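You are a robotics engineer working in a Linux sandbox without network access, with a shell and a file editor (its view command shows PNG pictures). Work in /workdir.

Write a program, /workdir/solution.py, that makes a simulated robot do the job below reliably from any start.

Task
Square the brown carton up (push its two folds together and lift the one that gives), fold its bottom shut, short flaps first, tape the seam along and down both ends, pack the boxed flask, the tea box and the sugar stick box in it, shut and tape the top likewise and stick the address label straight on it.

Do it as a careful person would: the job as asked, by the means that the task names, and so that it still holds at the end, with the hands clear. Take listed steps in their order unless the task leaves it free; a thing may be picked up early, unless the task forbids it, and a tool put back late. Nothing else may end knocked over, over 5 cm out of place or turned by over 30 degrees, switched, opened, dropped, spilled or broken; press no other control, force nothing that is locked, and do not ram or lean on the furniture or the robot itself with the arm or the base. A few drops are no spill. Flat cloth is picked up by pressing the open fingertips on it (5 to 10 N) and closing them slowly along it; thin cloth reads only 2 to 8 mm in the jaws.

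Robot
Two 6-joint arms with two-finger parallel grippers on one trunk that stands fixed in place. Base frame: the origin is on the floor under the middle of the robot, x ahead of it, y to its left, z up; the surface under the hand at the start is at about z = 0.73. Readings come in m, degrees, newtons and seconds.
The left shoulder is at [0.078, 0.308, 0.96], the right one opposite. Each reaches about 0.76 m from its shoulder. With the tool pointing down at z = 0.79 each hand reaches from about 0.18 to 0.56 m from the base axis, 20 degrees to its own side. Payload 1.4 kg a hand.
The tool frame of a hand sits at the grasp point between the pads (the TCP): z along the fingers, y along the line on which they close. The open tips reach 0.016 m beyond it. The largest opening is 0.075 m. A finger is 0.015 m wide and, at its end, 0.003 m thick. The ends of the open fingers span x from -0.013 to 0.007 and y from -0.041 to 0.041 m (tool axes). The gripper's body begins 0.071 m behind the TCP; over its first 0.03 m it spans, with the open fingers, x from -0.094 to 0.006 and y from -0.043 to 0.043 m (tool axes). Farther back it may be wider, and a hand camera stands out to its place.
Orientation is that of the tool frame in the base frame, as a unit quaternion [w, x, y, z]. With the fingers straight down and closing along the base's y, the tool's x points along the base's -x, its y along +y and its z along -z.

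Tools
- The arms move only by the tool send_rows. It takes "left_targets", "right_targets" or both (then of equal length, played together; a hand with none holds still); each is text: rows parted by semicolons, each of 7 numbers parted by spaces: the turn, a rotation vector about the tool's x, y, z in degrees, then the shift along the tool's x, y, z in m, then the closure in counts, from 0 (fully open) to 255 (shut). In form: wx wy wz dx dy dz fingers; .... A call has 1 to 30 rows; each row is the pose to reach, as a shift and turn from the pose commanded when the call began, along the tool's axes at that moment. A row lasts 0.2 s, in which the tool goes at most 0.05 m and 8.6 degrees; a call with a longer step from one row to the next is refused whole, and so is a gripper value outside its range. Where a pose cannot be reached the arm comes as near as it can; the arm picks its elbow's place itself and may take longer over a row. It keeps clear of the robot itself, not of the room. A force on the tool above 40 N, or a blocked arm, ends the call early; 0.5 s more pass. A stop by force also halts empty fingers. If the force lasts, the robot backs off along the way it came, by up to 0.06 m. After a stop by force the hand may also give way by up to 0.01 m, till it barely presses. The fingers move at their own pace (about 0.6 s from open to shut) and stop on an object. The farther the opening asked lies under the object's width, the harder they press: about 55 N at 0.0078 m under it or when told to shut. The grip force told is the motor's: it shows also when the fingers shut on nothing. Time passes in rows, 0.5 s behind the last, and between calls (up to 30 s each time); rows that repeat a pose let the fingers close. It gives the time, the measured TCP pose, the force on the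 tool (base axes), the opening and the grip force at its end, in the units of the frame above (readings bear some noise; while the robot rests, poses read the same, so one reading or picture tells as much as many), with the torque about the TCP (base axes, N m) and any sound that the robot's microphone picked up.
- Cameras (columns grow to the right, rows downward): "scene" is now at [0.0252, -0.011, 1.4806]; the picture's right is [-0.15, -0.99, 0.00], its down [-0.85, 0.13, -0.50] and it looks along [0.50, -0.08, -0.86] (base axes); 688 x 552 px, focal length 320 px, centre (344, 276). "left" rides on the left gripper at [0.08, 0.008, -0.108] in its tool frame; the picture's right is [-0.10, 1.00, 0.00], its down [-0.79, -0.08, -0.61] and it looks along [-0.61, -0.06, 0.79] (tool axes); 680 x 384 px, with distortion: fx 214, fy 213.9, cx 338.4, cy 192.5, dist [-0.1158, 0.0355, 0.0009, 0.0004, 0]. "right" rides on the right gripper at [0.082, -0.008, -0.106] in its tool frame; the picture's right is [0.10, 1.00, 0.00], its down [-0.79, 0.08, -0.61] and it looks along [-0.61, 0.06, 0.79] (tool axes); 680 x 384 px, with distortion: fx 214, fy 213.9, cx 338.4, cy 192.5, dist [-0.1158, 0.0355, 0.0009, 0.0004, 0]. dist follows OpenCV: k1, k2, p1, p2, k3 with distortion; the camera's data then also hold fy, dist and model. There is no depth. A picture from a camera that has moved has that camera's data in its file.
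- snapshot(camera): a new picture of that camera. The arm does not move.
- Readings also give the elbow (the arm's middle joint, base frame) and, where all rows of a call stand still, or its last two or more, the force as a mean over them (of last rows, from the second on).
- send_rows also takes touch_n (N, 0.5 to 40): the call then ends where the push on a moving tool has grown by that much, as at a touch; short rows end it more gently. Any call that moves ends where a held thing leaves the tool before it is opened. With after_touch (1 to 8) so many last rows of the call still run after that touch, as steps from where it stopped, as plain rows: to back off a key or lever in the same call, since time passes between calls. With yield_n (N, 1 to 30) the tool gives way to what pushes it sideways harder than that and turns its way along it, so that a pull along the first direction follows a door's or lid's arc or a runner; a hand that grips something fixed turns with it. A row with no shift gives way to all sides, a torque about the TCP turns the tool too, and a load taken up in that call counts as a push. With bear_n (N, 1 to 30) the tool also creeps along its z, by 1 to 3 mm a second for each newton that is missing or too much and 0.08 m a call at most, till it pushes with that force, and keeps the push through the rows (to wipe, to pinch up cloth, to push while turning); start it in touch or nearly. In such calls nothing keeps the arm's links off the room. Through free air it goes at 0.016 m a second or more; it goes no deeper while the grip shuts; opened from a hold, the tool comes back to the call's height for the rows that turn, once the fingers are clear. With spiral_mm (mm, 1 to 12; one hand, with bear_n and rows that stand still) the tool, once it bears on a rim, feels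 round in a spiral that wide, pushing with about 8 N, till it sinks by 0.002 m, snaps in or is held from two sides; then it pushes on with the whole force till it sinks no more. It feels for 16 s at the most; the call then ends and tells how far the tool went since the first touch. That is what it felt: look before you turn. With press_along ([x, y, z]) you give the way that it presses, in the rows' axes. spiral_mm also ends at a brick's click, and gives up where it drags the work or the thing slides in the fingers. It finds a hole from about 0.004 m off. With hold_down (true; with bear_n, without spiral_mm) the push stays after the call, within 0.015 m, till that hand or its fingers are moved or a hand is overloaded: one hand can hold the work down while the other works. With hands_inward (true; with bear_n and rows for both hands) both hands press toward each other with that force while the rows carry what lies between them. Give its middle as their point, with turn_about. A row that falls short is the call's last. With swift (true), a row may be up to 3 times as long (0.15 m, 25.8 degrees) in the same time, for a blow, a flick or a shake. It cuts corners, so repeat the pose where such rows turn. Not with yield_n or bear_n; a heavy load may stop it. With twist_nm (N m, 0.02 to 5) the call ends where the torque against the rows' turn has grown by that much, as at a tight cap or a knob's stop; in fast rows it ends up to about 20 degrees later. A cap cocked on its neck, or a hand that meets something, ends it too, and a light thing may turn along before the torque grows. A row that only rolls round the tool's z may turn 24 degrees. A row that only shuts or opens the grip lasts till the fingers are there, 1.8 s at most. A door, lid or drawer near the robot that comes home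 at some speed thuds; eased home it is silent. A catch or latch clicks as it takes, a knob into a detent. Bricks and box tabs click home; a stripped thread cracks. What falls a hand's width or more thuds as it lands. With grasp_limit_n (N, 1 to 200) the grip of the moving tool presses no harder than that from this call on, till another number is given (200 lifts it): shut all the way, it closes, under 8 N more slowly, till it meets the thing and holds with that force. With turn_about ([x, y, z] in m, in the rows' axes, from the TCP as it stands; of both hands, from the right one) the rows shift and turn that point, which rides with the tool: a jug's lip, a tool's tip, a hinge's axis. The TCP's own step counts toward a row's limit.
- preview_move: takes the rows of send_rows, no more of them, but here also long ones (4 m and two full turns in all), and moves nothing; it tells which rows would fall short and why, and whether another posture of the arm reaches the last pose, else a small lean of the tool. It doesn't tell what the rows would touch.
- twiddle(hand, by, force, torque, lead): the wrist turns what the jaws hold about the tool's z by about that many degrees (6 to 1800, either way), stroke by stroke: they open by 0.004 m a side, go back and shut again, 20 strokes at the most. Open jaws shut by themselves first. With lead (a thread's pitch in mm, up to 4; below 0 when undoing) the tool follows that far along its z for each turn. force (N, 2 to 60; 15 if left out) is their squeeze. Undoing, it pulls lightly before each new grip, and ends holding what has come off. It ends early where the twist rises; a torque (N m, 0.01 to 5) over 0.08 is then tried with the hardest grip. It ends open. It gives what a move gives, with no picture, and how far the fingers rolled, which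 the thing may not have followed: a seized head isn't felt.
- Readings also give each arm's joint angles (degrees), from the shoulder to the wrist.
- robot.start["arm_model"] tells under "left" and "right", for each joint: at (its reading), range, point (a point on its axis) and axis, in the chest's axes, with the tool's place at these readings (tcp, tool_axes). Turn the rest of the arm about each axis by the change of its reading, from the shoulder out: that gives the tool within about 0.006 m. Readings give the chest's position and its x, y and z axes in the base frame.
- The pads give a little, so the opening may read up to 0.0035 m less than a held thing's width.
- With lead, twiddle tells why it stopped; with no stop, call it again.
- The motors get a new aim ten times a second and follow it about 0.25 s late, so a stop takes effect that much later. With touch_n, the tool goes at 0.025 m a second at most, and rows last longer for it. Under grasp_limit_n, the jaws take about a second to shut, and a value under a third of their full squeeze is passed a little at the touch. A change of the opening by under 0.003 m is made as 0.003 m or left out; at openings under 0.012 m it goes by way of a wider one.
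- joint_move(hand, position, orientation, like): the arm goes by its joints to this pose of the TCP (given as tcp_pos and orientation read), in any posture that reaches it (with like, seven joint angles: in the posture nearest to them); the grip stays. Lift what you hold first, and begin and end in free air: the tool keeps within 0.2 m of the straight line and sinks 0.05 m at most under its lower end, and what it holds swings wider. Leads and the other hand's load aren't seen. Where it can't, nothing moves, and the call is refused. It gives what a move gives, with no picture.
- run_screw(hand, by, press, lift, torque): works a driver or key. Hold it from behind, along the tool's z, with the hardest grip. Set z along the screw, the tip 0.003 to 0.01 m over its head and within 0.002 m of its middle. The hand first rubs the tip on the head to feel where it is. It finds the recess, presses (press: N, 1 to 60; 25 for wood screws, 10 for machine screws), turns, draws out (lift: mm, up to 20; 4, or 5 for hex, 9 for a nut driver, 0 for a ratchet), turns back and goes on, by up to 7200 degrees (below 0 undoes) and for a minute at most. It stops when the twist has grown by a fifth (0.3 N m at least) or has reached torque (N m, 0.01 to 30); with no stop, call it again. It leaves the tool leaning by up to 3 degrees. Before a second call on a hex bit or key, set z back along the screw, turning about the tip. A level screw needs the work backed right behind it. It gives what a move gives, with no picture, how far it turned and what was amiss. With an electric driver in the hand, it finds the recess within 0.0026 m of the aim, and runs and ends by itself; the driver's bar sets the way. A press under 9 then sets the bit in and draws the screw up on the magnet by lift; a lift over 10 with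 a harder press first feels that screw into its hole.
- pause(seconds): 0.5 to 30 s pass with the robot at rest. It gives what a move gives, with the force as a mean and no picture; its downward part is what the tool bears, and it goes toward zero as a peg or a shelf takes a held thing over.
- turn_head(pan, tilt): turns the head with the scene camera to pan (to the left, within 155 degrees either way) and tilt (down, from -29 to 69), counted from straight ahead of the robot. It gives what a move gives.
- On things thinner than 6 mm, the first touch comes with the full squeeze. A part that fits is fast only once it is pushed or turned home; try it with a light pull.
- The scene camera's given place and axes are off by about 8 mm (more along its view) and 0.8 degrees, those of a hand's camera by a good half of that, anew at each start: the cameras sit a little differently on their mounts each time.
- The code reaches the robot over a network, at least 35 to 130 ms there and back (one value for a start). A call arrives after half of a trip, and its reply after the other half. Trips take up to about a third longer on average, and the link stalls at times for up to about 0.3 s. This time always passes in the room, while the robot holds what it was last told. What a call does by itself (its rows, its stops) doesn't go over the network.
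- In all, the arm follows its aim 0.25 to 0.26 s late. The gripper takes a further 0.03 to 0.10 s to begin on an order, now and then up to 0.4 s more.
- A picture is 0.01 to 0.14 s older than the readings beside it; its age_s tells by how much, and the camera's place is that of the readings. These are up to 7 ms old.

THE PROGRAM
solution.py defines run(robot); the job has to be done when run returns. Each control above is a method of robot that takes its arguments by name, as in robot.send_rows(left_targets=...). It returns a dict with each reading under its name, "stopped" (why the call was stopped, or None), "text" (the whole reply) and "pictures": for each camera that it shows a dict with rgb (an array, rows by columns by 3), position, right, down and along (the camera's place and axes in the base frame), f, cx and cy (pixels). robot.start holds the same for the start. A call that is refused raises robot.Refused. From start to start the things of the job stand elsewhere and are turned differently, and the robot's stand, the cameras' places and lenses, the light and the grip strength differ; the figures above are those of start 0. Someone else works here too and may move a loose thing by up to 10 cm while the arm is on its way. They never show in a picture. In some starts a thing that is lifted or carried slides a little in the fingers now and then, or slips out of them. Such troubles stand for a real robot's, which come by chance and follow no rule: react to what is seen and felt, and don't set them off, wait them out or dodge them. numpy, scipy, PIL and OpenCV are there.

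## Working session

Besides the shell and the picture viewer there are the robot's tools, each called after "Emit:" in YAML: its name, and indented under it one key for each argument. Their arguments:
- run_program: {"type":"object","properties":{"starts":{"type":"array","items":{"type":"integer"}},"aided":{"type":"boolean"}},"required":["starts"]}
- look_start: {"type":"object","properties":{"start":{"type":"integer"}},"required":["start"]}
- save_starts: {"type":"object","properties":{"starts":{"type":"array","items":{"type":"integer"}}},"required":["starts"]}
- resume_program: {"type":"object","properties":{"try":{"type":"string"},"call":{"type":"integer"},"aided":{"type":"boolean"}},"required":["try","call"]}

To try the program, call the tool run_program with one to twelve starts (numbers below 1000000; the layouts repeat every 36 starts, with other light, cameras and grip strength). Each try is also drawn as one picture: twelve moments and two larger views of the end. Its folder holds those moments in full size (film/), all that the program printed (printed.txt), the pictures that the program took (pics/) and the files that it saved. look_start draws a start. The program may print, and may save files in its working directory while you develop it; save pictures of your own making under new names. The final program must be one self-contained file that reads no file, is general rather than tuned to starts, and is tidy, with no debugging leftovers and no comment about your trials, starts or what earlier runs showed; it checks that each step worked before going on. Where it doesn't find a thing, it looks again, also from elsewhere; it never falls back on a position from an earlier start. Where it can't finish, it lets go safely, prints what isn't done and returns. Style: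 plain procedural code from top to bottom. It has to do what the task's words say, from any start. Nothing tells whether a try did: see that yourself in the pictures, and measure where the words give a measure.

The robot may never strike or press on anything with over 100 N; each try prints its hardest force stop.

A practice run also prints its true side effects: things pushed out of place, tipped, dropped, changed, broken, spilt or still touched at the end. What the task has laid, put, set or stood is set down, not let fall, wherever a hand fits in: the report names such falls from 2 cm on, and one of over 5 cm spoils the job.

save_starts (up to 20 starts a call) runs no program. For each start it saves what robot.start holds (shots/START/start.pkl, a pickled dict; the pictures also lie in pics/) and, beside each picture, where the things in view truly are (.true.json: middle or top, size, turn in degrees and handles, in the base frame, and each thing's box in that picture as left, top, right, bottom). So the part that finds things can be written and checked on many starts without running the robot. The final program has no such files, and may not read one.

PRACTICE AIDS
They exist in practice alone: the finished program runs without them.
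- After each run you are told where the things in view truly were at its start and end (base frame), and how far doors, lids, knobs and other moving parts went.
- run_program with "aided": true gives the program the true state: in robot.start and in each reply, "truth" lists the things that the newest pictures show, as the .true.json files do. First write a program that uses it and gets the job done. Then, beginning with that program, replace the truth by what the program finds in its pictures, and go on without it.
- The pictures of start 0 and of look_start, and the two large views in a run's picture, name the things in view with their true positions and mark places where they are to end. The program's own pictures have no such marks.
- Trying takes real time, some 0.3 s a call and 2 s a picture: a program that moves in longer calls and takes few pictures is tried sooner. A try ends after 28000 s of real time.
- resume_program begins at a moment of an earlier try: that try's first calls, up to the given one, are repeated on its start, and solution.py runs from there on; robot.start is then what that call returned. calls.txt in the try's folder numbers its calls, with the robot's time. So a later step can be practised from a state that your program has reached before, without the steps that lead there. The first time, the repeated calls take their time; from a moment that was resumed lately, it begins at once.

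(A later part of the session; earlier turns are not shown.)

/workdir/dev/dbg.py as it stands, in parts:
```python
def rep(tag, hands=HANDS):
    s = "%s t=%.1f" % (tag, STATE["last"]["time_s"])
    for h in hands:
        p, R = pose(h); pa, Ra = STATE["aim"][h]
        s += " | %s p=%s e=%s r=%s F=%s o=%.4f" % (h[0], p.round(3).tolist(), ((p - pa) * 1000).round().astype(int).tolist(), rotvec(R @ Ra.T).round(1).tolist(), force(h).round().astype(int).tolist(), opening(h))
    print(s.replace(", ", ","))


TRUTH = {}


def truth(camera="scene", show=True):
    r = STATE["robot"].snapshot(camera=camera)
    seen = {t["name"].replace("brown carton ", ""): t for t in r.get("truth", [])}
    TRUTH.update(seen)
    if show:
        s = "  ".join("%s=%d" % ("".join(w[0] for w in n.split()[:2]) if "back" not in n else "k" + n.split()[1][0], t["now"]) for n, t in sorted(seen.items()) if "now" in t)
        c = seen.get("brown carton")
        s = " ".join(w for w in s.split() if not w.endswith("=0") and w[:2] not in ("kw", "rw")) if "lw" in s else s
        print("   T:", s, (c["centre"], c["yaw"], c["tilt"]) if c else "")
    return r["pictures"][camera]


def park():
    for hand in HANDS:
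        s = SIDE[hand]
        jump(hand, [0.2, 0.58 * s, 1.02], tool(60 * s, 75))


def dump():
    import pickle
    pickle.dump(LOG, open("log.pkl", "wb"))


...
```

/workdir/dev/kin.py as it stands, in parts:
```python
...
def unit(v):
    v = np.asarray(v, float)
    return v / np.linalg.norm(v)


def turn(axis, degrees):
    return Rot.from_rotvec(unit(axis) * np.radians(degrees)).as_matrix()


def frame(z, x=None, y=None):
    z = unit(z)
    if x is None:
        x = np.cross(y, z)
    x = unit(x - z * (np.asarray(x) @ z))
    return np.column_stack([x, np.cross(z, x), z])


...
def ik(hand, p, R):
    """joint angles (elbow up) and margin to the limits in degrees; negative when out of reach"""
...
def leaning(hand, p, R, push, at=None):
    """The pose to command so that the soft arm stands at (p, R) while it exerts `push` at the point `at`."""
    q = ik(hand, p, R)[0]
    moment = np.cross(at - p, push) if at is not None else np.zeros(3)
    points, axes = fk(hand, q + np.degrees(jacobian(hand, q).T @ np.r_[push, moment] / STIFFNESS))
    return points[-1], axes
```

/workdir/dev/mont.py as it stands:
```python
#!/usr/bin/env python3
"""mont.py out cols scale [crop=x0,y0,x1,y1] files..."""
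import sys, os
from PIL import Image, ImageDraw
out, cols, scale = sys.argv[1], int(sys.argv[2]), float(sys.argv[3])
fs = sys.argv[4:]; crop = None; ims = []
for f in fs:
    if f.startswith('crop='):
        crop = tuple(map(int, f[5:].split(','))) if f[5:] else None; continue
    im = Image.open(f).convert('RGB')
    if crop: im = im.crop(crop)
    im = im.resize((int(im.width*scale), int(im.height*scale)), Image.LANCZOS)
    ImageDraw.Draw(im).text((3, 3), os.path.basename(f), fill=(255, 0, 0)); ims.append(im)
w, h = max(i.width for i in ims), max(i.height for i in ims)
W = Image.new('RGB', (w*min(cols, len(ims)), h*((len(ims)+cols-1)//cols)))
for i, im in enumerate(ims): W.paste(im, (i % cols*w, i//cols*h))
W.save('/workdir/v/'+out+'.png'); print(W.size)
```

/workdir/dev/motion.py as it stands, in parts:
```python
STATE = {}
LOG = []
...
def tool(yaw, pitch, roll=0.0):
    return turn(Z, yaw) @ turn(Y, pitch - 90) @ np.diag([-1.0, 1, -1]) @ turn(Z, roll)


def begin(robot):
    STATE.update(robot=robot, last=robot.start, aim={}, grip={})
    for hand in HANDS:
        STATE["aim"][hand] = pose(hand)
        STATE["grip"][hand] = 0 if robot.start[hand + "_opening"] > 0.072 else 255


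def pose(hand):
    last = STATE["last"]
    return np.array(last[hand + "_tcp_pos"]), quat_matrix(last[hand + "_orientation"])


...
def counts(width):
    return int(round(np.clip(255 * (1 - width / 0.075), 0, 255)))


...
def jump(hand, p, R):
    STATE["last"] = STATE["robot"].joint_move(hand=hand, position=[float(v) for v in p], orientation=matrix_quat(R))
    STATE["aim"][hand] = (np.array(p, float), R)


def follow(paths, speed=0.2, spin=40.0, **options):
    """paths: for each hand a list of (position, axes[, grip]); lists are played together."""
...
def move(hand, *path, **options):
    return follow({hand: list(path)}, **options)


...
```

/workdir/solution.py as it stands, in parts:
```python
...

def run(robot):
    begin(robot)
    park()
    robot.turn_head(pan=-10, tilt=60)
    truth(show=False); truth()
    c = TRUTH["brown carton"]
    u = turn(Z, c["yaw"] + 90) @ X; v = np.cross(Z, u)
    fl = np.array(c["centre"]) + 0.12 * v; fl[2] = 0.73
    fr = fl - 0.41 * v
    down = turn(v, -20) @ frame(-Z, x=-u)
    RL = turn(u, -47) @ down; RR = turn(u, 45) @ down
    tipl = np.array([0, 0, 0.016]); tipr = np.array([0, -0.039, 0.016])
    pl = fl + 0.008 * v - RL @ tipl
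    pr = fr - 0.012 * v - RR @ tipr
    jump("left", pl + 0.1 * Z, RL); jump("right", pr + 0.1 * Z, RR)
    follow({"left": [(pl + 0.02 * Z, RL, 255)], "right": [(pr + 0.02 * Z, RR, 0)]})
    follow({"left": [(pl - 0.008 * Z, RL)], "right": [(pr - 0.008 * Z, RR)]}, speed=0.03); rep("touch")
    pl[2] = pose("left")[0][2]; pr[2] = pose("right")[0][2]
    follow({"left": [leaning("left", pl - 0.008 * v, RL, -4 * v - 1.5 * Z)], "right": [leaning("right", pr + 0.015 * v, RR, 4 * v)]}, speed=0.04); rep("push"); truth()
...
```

View /workdir/v/a.png

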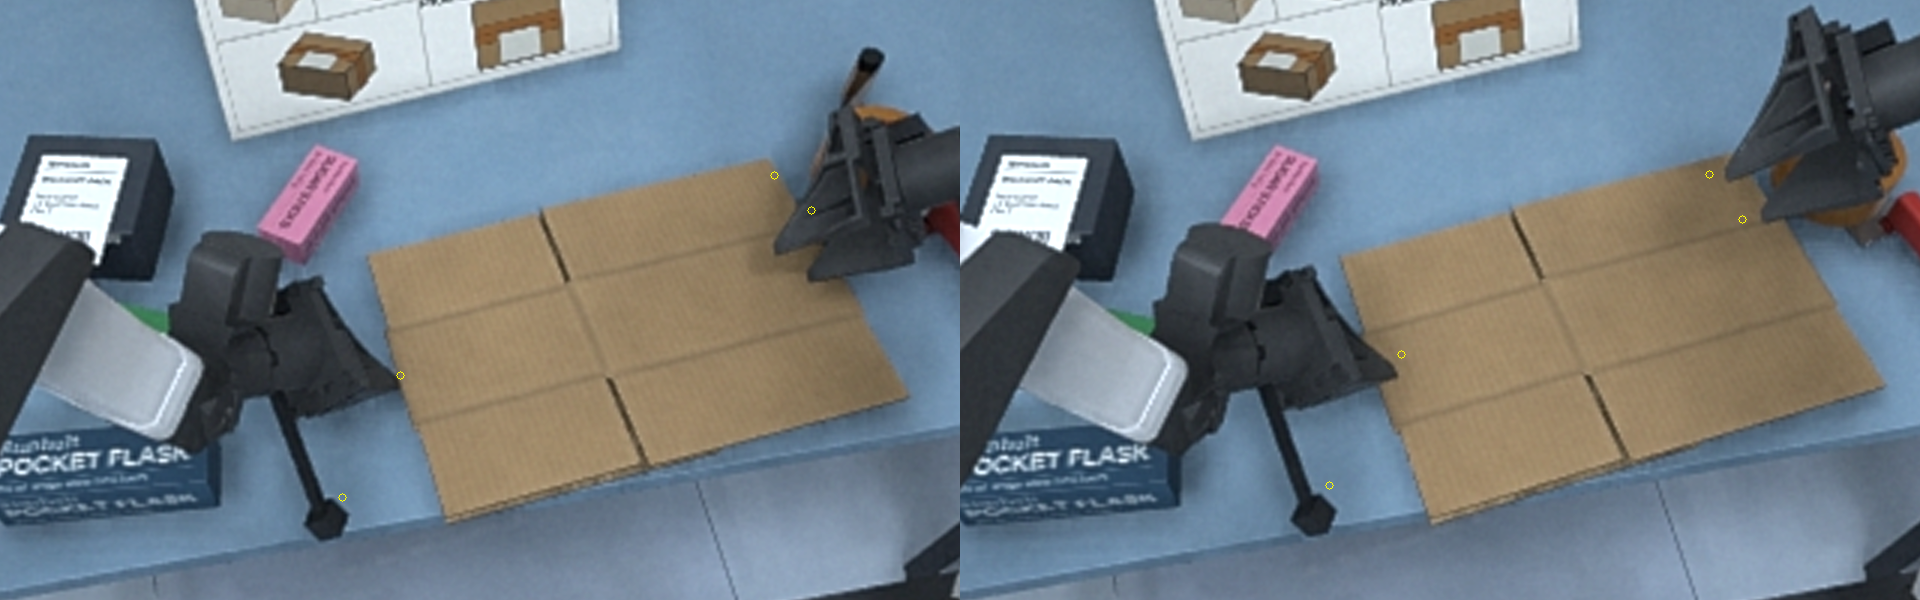

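```bash
cd /workdir
cd dev; python3 - <<'EOF'
s=open('dbg.py').read()
s=s.replace('''    TRUTH.update(seen)
''','''    TRUTH.update(seen)
    SHOTS.append((camera, {k: v for k, v in STATE["last"].items() if k not in ("pictures", "truth", "text")}, seen))
''').replace('TRUTH = {}\n','TRUTH = {}\nSHOTS = []\n').replace('pickle.dump(LOG, open("log.pkl", "wb"))','pickle.dump((LOG, SHOTS), open("log.pkl", "wb"))')
s=s.replace('''def park():''','''def run(robot):
    begin(robot)
    for t in robot.start.get("truth", []):
        TRUTH[t["name"].replace("brown carton ", "")] = t
    try:
        main(robot)
    finally:
        dump()


def park():''')
open('dbg.py','w').write(s)
EOF
cat > steps.py <<'EOF'

def heading(degrees):
    return np.array([np.cos(np.radians(degrees)), np.sin(np.radians(degrees)), 0.0])


def shift_item(name, x, y, yaw):
    t = TRUTH[name]
    c = np.array(t["centre"]); length, width, height = t["size"]
    c[2] = 0.73 + max(0.022, height - 0.02)
    goal = np.array([x, y, c[2]])
    best = max((min(ik("left", c, tool(a, 90 - b))[1], ik("left", c + 0.08 * Z, tool(a, 90 - b))[1], ik("left", goal + 0.08 * Z, tool(yaw, 90 - b))[1], 15) - 0.1 * abs(b - 10), a, b)
               for a in (t["yaw"], t["yaw"] + 180) for b in range(-10, 50, 5))
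    R, Rg = tool(best[1], 90 - best[2]), tool(yaw, 90 - best[2])
    jump("left", c + 0.08 * Z, R)
    move("left", (c + 0.04 * Z, R, counts(width + 0.02)), (c, R), speed=0.1)
    move("left", (c, R, 255), grasp_limit_n=12)
    rep("grip " + name, ["left"])
    move("left", (c + 0.075 * Z, R), (goal + 0.075 * Z, Rg)); rep("carry", ["left"])
    move("left", (goal - 0.002 * Z, Rg), speed=0.08)
    move("left", (goal, Rg, counts(width + 0.02)))
    move("left", (goal + 0.08 * Z, Rg))


def drag(x, y, yaw):
    c = TRUTH["brown carton"]
    a = c["yaw"] + 90
    p = np.array(c["centre"]) - 0.04 * heading(a + 90); p[2] = 0.744 + 0.015
    g = np.array([x, y, p[2]]) - 0.04 * heading(yaw + 90)
    R, Rg = tool(a, 75), tool(yaw, 75)
    jump("right", p + 0.06 * Z, R)
    move("right", (p + 0.01 * Z, R, 0), leaning("right", p, R, -5 * Z), speed=0.08); rep("press", ["right"])
    d = unit(g - p)
    move("right", leaning("right", g, Rg, -5 * Z + 2.5 * d), speed=0.08, spin=20); rep("dragged", ["right"])
    move("right", (pose("right")[0] + 0.08 * Z, Rg))


def square(top=118):
    c = TRUTH["brown carton"]
    u = turn(Z, c["yaw"] + 90) @ X; v = np.cross(Z, u)
    fl = np.array(c["centre"]) + 0.12 * v; fl[2] = 0.73
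    fr = fl - 0.41 * v
    down = turn(v, -20) @ frame(-Z, x=-u)
    RL = turn(u, -47) @ down; RR = turn(u, 45) @ down
    tipl = np.array([0, 0, 0.016]); tipr = np.array([0, -0.039, 0.016])
    pl = fl + 0.018 * v - RL @ tipl
    pr = fr - 0.02 * v - RR @ tipr
    jump("left", pl + 0.1 * Z, RL); jump("right", pr + 0.1 * Z, RR)
    follow({"left": [(pl + 0.02 * Z, RL, 255)], "right": [(pr + 0.02 * Z, RR, 0)]}, grasp_limit_n=200)
    follow({"left": [(pl - 0.006 * Z, RL)], "right": [(pr - 0.006 * Z, RR)]}, speed=0.03); rep("touch"); print(pl, pr)
    pl[2] = pose("left")[0][2]; pr[2] = pose("right")[0][2]
    follow({"left": [leaning("left", pl - 0.018 * v, RL, -4 * v - 2 * Z)], "right": [leaning("right", pr + 0.02 * v, RR, 4 * v - 1 * Z)]}, speed=0.04); rep("push"); truth()
    pl = pose("left")[0]; pr = pose("right")[0]
    def fold(a):
        return 0.17 * ((1 - np.cos(np.radians(a))) * v + np.sin(np.radians(a)) * Z)
    lift = 0.41 * ((1 - np.cos(np.radians(15))) * v + np.sin(np.radians(15)) * Z)
    d = unit(0.41 * v - lift)
    for f in (4, 7, 10, 13):
        follow({"left": [leaning("left", pl, RL, -f * v - 2 * Z)], "right": [leaning("right", pr + lift, RR, f * d + 0.7 * Z)]}, speed=0.06); rep("f %d" % f); truth()
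    for a in (55, 75, 90, 105, top):
        d = unit(0.41 * v - fold(a))
        follow({"left": [leaning("left", pl, RL, -3 * v - 2 * Z)], "right": [leaning("right", pr + fold(a), RR, 3.5 * d)]}, speed=0.06); rep("arc %d" % a); truth()
    p = pose("right")[0]
    move("right", (p - 0.06 * v + 0.01 * Z, RR), (p - 0.16 * v + 0.04 * Z, RR), speed=0.06); truth()
    move("left", (pl + 0.04 * v + 0.02 * Z, RL), (pl + 0.1 * v + 0.12 * Z, RL)); truth()

EOF
cat > ex2.py <<'EOF'

def main(robot):
    park()
    robot.turn_head(pan=-10, tilt=60)
    truth(show=False); truth()
    shift_item("boxed flask", 0.39, 0.385, 0)
    shift_item("tea box", 0.36, 0.30, 0)
    shift_item("sugar stick box", 0.49, 0.30, 0)
    truth()
    drag(0.40, -0.09, 0); truth()
    square()
    robot.pause(seconds=10); truth()
EOF
cat kin.py motion.py dbg.py steps.py ex2.py > ../solution.py
```

```text
(no output)
```

Emit:
run_program:
  starts: [22]
  aided: true

```text
start 22: the program ran to its end; ended at 86 s after 62 calls; force stops 0; side effects: none; picture: runs/012_start22/film.png
truly, at the start (base frame, m): brown carton middle [0.445, -0.163, 0.732], turned -85.0 degrees; boxed flask middle [0.38, 0.192, 0.757], turned -95.0 degrees; brown carton inside top [0.401, -0.167, 0.818], turned -85.0 degrees; tea box middle [0.498, 0.166, 0.751], turned -114.0 degrees; sugar stick box middle [0.627, 0.003, 0.747], turned 144.0 degrees; address label middle [0.614, 0.207, 0.805], turned -104.0 degrees; brown carton left bottom flap middle [0.353, -0.136, 0.739], turned to 0.0 degrees (shut 90.0, open 0.0); brown carton front bottom flap middle [0.352, -0.171, 0.732], turned to 0.0 degrees (shut 90.0, open 0.0); brown carton left wall middle [0.442, -0.128, 0.739], turned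 to 2.0 degrees (shut 90.0, open 0.0); brown carton back bottom flap middle [0.366, -0.34, 0.742], turned to 0.0 degrees (shut 90.0, open 0.0); brown carton left top flap middle [0.532, -0.12, 0.739], turned to 0.0 degrees (shut 90.0, open 0.0); brown carton back wall middle [0.459, -0.332, 0.742], turned to 178.0 degrees (shut 90.0, open 0.0); brown carton front top flap middle [0.539, -0.155, 0.732], turned to 0.0 degrees (shut 90.0, open 0.0); brown carton back top flap middle [0.553, -0.324, 0.742], turned to 0.0 degrees (shut 90.0, open 0.0)
truly, at the end (base frame, m): brown carton middle [0.429, -0.079, 0.732], turned -71.0 degrees; boxed flask middle [0.392, 0.387, 0.757], turned 174.0 degrees; brown carton inside top [0.387, -0.093, 0.818], turned -71.0 degrees; tea box middle [0.491, 0.168, 0.751], turned -120.0 degrees; sugar stick box middle [0.491, 0.302, 0.747], turned 177.0 degrees; address label middle [0.608, 0.232, 0.805], turned -118.0 degrees; brown carton left wall middle [0.418, -0.046, 0.739], turned to 2.0 degrees (shut 90.0, open 0.0); brown carton left top flap middle [0.503, -0.017, 0.738], turned to 0.2 degrees (shut 90.0, open 0.0); brown carton left bottom flap middle [0.332, -0.074, 0.738], turned to 0.3 degrees (shut 90.0, open 0.0); brown carton front top flap middle [0.518, -0.049, 0.732], turned to 0.1 degrees (shut 90.0, open 0.0); brown carton back wall middle [0.483, -0.24, 0.742], turned to 178.0 degrees (shut 90.0, open 0.0); brown carton front bottom flap middle [0.34, -0.109, 0.732], turned to 0.1 degrees (shut 90.0, open 0.0); brown carton back top flap middle [0.572, -0.21, 0.741], turned to 0.4 degrees (shut 90.0, open 0.0); brown carton back bottom flap middle [0.394, -0.27, 0.741], turned to 0.1 degrees (shut 90.0, open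 0.0); label feeder middle [0.631, 0.22, 0.767], turned -118.0 degrees; red tape gun middle [0.531, -0.549, 0.759], turned 14.0 degrees
truly, parts that move: brown carton left bottom flap turns from 90 (shut) to 0 (open) degrees: 0 at the start, 0 to 0.3 on the way, 0.3 at the end; brown carton front bottom flap turns from 90 (shut) to 0 (open) degrees: 0 at the start, 0 to 0.1 on the way, 0.1 at the end; brown carton left wall turns from 90 (shut) to 0 (open) degrees: 2 at the start, 2 to 2.1 on the way, 2 at the end; brown carton back bottom flap turns from 90 (shut) to 0 (open) degrees: 0 at the start, 0 to 0.1 on the way, 0.1 at the end; brown carton left top flap turns from 90 (shut) to 0 (open) degrees: 0 at the start, 0 to 0.2 on the way, 0.2 at the end; brown carton back wall turns from 90 (shut) to 0 (open) degrees: 178 at the start, 178 to 178 on the way, 178 at the end; brown carton front top flap turns from 90 (shut) to 0 (open) degrees: 0 at the start, 0 to 0.1 on the way, 0.1 at the end; brown carton back top flap turns from 90 (shut) to 0 (open) degrees: 0 at the start, 0 to 0.4 on the way, 0.4 at the end
-0.2] F=[0,0,6] o=0.0748
[0.3868 0.0388 0.7403] [ 0.4484 -0.399   0.7682]
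push t=54.6 | l p=[0.391,0.019,0.748] e=[5,7,0] r=[0.3,-0.3,1.1] F=[-2,3,1] o=0.0000 | r p=[0.445,-0.378,0.772] e=[7,-15,0] r=[-2.5,-2.7,-0.8] F=[-2,-1,3] o=0.0750
   T: lw=2 ([0.413, -0.112, 0.733], -82.0, 1)
f 4 t=57.3 | l p=[0.391,0.019,0.748] e=[3,8,-3] r=[0.6,0.2,1.1] F=[0,4,1] o=0.0000 | r p=[0.436,-0.356,0.875] e=[-1,-6,-7] r=[-2.1,-0.1,0.2] F=[-3,-1,-1] o=0.0750
   T: lw=2 ([0.411, -0.109, 0.765], -83.0, 16)
f 7 t=58.6 | l p=[0.39,0.017,0.749] e=[0,16,-13] r=[2.7,1.7,2.4] F=[-3,6,1] o=0.0000 | r p=[0.437,-0.354,0.878] e=[4,-15,-7] r=[-3.6,-2.1,-0.2] F=[5,-8,0] o=0.0750
   T: lw=2 ([0.411, -0.109, 0.765], -83.0, 16)
f 10 t=59.8 | l p=[0.389,0.016,0.75] e=[-2,25,-22] r=[4.9,3.0,3.4] F=[-1,8,-1] o=0.0000 | r p=[0.437,-0.354,0.88] e=[9,-25,-6] r=[-5.5,-4.1,-0.3] F=[4,-8,2] o=0.0750
   T: lw=2 ([0.41, -0.112, 0.769], -82.0, 18)
f 13 t=60.9 | l p=[0.393,-0.016,0.78] e=[1,3,-2] r=[0.3,0.1,0.3] F=[0,0,2] o=0.0000 | r p=[0.423,-0.324,0.888] e=[0,-4,-1] r=[-1.1,-0.6,0.3] F=[4,-4,0] o=0.0750
   T: lw=2 ([0.401, -0.101, 0.772], -83.0, 20)
arc 55 t=62.6 | l p=[0.393,-0.001,0.771] e=[6,-15,23] r=[-4.1,-3.2,-1.8] F=[0,0,1] o=0.0000 | r p=[0.431,-0.302,0.908] e=[2,-6,-3] r=[-0.5,0.0,-0.3] F=[3,-3,-1] o=0.0750
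   T: lw=2 ([0.404, -0.089, 0.779], -82.0, 24)
arc 75 t=64.4 | l p=[0.394,0.0,0.774] e=[7,-14,26] r=[-5.1,-3.1,-2.2] F=[-2,4,8] o=0.0000 | r p=[0.428,-0.261,0.932] e=[8,-15,-2] r=[-2.5,-1.5,-1.0] F=[5,-8,1] o=0.0750
   T: lw=2 ([0.405, -0.083, 0.792], -81.0, 30)
arc 90 t=65.9 | l p=[0.395,0.004,0.775] e=[8,-10,27] r=[-5.1,-2.8,-1.8] F=[-5,9,12] o=0.0000 | r p=[0.445,-0.246,0.944] e=[31,-42,5] r=[-7.2,-8.0,-3.9] F=[-1,-14,6] o=0.0750
   T: lw=2 ([0.41, -0.076, 0.797], -79.0, 33)
arc 105 t=67.4 | l p=[0.399,0.01,0.776] e=[12,-5,28] r=[-5.1,-2.8,-1.0] F=[-4,11,13] o=0.0000 | r p=[0.472,-0.23,0.956] e=[64,-68,25] r=[-11.4,-18.0,-6.9] F=[1,-20,12] o=0.0750
   T: lw=2 ([0.418, -0.068, 0.801], -75.0, 35)
arc 118 t=69.0 | l p=[0.401,0.016,0.777] e=[14,1,29] r=[-4.7,-2.6,0.0] F=[-6,14,16] o=0.0000 | r p=[0.505,-0.211,0.966] e=[102,-84,50] r=[-13.0,-27.7,-9.7] F=[6,-26,16] o=0.0750
   T: lw=2 ([0.426, -0.058, 0.804], -70.0, 37)
REACH right (np.float64(-30.373216181359354), 24) 25 [ 0.5273 -0.3691  1.0061] [-22.1974  63.8252  13.7608 105.739   41.7271 -23.333 ]
   T: lw=2 ([0.429, -0.079, 0.732], -71.0, 0)
   T: lw=2 ([0.429, -0.079, 0.732], -71.0, 0)
   T: lw=2 ([0.429, -0.079, 0.732], -71.0, 0)
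```

```bash
cd /workdir; head -16 runs/012_start22/printed.txt | cut -c1-170; P=runs/012_start22/pics; S=($(ls $P/*_scene.png)); dev/mont.py a 3 1.4 crop=130,130,570,390 ${S[3]} ${S[4]} ${S[6]} ${S[8]} ${S[9]} ${S[12]}
```

```text
   T: kb=0  kw=178 ([0.445, -0.163, 0.732], -85.0, 0)
grip boxed flask t=9.7 | l p=[0.381,0.192,0.765] e=[1,0,1] r=[-0.0,-0.1,0.2] F=[-1,0,1] o=0.0557
carry t=12.9 | l p=[0.386,0.386,0.836] e=[-4,1,-3] r=[0.1,0.7,0.0] F=[-3,-2,-2] o=0.0535
grip tea box t=22.2 | l p=[0.504,0.161,0.757] e=[6,-5,5] r=[-0.9,-1.1,-0.4] F=[-1,-1,0] o=0.0515
STOP stopped in row 5 (left hand): the held thing left the tool; the commanded pose is now the measured one
carry t=24.5 | l p=[0.455,0.204,0.824] e=[0,0,0] r=[0.0,0.0,0.0] F=[0,0,1] o=0.0291
grip sugar stick box t=34.1 | l p=[0.628,0.002,0.756] e=[1,-1,4] r=[-0.4,-0.4,0.1] F=[5,-3,0] o=0.0445
carry t=36.9 | l p=[0.485,0.299,0.819] e=[-5,-1,-8] r=[-0.1,1.8,0.1] F=[5,2,-3] o=0.0448
   T: lw=2 ([0.445, -0.163, 0.732], -85.0, 0)
press t=43.9 | r p=[0.445,-0.204,0.759] e=[8,2,12] r=[0.5,-1.5,0.1] F=[1,0,5] o=0.0750
dragged t=45.9 | r p=[0.401,-0.129,0.76] e=[19,-3,12] r=[-0.4,-3.7,-0.4] F=[3,0,2] o=0.0750
   T: lw=2 ([0.413, -0.108, 0.732], -82.0, 0)
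touch t=52.8 | l p=[0.39,0.036,0.746] e=[3,-2,12] r=[-1.8,-1.1,-0.8] F=[-4,5,8] o=0.0000 | r p=[0.449,-0.402,0.771] e=[1,-3,9] r=[-0.5,-0.1,-0.2] F=[0,0,6] o=0.0748
[0.3868 0.0388 0.7403] [ 0.4484 -0.399   0.7682]
push t=54.6 | l p=[0.391,0.019,0.748] e=[5,7,0] r=[0.3,-0.3,1.1] F=[-2,3,1] o=0.0000 | r p=[0.445,-0.378,0.772] e=[7,-15,0] r=[-2.5,-2.7,-0.8] F=[-2,-1,3] o=0.0750
   T: lw=2 ([0.413, -0.112, 0.733], -82.0, 1)
(1848, 728)
```

View /workdir/v/a.png

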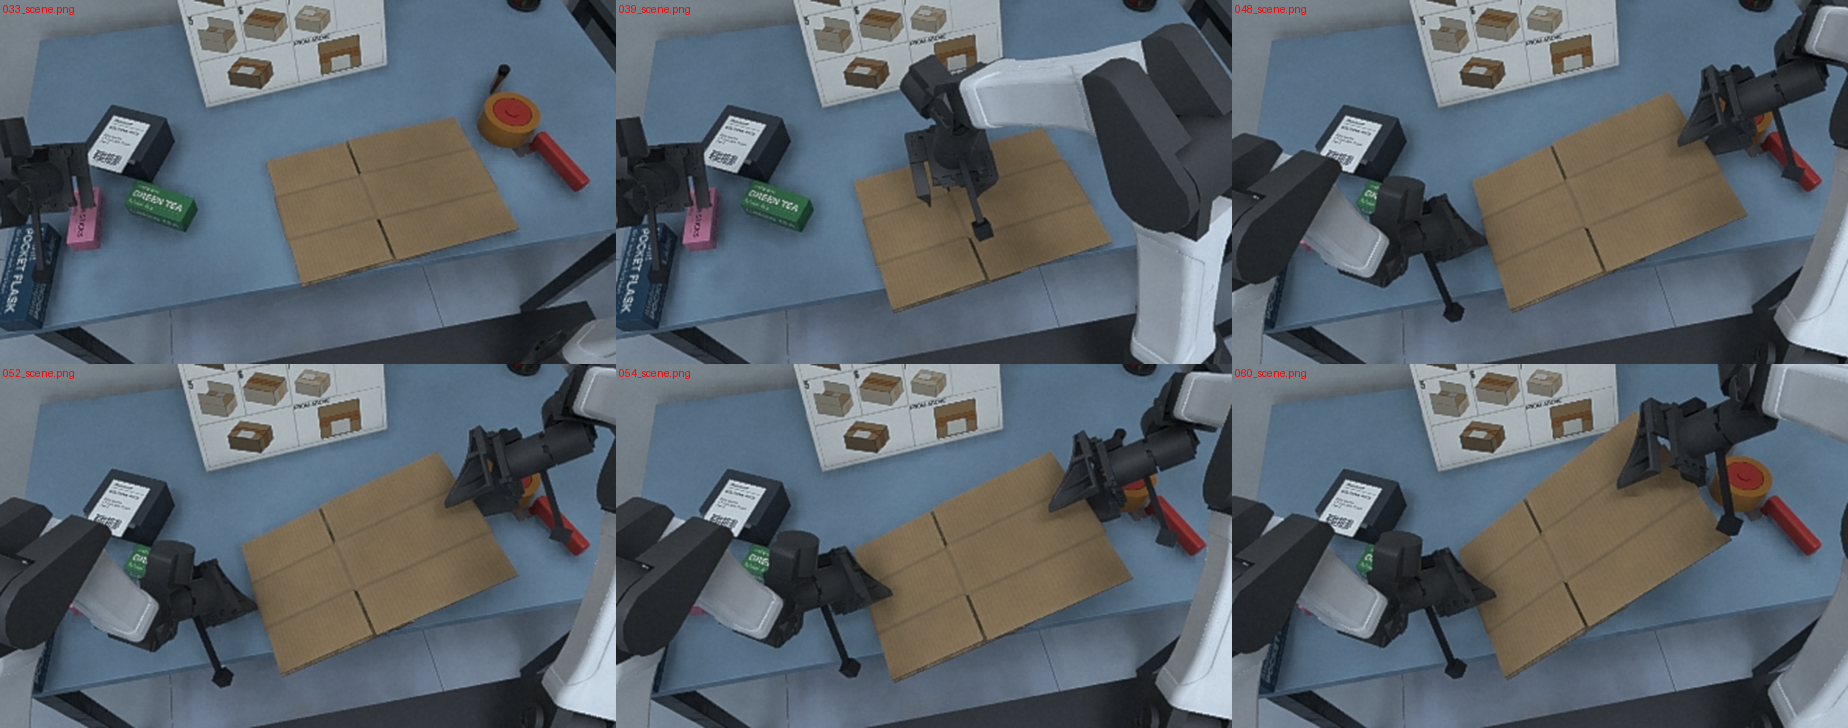

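```bash
cd /workdir
grep -n "" runs/012_start22/calls.txt | sed -n 30,42p | cut -d: -f2 | tr '\n' ';'; cd dev; cat > ex2.py <<'EOF'

def main(robot):
    truth()
    c = TRUTH["brown carton"]
    u = turn(Z, c["yaw"] + 90) @ X; v = np.cross(Z, u)
    fl = np.array(c["centre"]) + 0.12 * v; fl[2] = 0.73
    fr = fl - 0.41 * v
    down = turn(v, -20) @ frame(-Z, x=-u)
    RL = turn(u, -47) @ down; RR = turn(u, 25) @ down
    tipl = np.array([0, 0, 0.016]); tipr = np.array([0, -0.039, 0.016])
    pl = fl + 0.018 * v - RL @ tipl
    pr = fr - 0.02 * v - RR @ tipr
    jump("left", pl + 0.1 * Z, RL); jump("right", pr + 0.1 * Z, RR)
    follow({"left": [(pl + 0.02 * Z, RL, 255)], "right": [(pr + 0.02 * Z, RR, 0)]}, grasp_limit_n=200)
    follow({"left": [(pl - 0.006 * Z, RL)], "right": [(pr - 0.006 * Z, RR)]}, speed=0.03); rep("touch"); print(pl, pr)
    pl[2] = pose("left")[0][2]; pr[2] = pose("right")[0][2]
    follow({"left": [leaning("left", pl - 0.018 * v, RL, -4 * v - 4 * Z)], "right": [leaning("right", pr + 0.02 * v, RR, 5 * v - 1 * Z)]}, speed=0.04); rep("push"); truth()
    pl = pose("left")[0]; pr = pose("right")[0]
    def fold(a):
        return 0.17 * ((1 - np.cos(np.radians(a))) * v + np.sin(np.radians(a)) * Z)
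    lift = 0.41 * ((1 - np.cos(np.radians(18))) * v + np.sin(np.radians(18)) * Z)
    d = unit(0.41 * v - lift)
    for f in (5, 9, 12, 15, 18, 21, 25):
        follow({"left": [leaning("left", pl, RL, -0.7 * f * v - (3 + 0.4 * f) * Z)], "right": [leaning("right", pr + lift, RR, f * d + 0.7 * Z)]}, speed=0.06); rep("f %d" % f); truth()
        if TRUTH["left wall"]["now"] > 10:
            break
    for a in (60, 75, 90, 105, 118):
        d = unit(0.41 * v - fold(a))
        R = turn(u, min(20, a - 50)) @ RR
        follow({"left": [leaning("left", pl, RL, -3 * v - 3 * Z)], "right": [leaning("right", pr + fold(a), R, 3.5 * d)]}, speed=0.06); rep("arc %d" % a); truth()
    p = pose("right")[0]
    move("right", (p - 0.06 * v + 0.01 * Z, R), (p - 0.14 * v + 0.04 * Z, R), speed=0.06); truth()
    move("left", (pl + 0.04 * v + 0.02 * Z, RL), (pl + 0.1 * v + 0.12 * Z, RL)); truth()
    robot.pause(seconds=10); truth()
EOF
cat kin.py motion.py dbg.py steps.py ex2.py > ../solution.py
```

```text
30 45.9 s send_rows;31 47.1 s send_rows;32 47.2 s snapshot;33 48.3 s joint_move;34 49.7 s joint_move;35 51.2 s send_rows;36 52.8 s send_rows;37 54.6 s send_rows;38 54.7 s snapshot;39 57.3 s send_rows;40 57.6 s snapshot;41 58.6 s send_rows;42 58.7 s snapshot;
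```

```bash
cd /workdir; ls; ls dev runs
```

```text
dev
pics
runs
shots
solution.py
start0
v
dev:
cam.py
dbg.py
ex1.py
ex2.py
kin.py
mont.py
motion.py
steps.py
t.py

runs:
003_start25
004_start25
005_start25
006_start25
007_start29
008_start29
009_start29
010_start29
011_start22
012_start22
```

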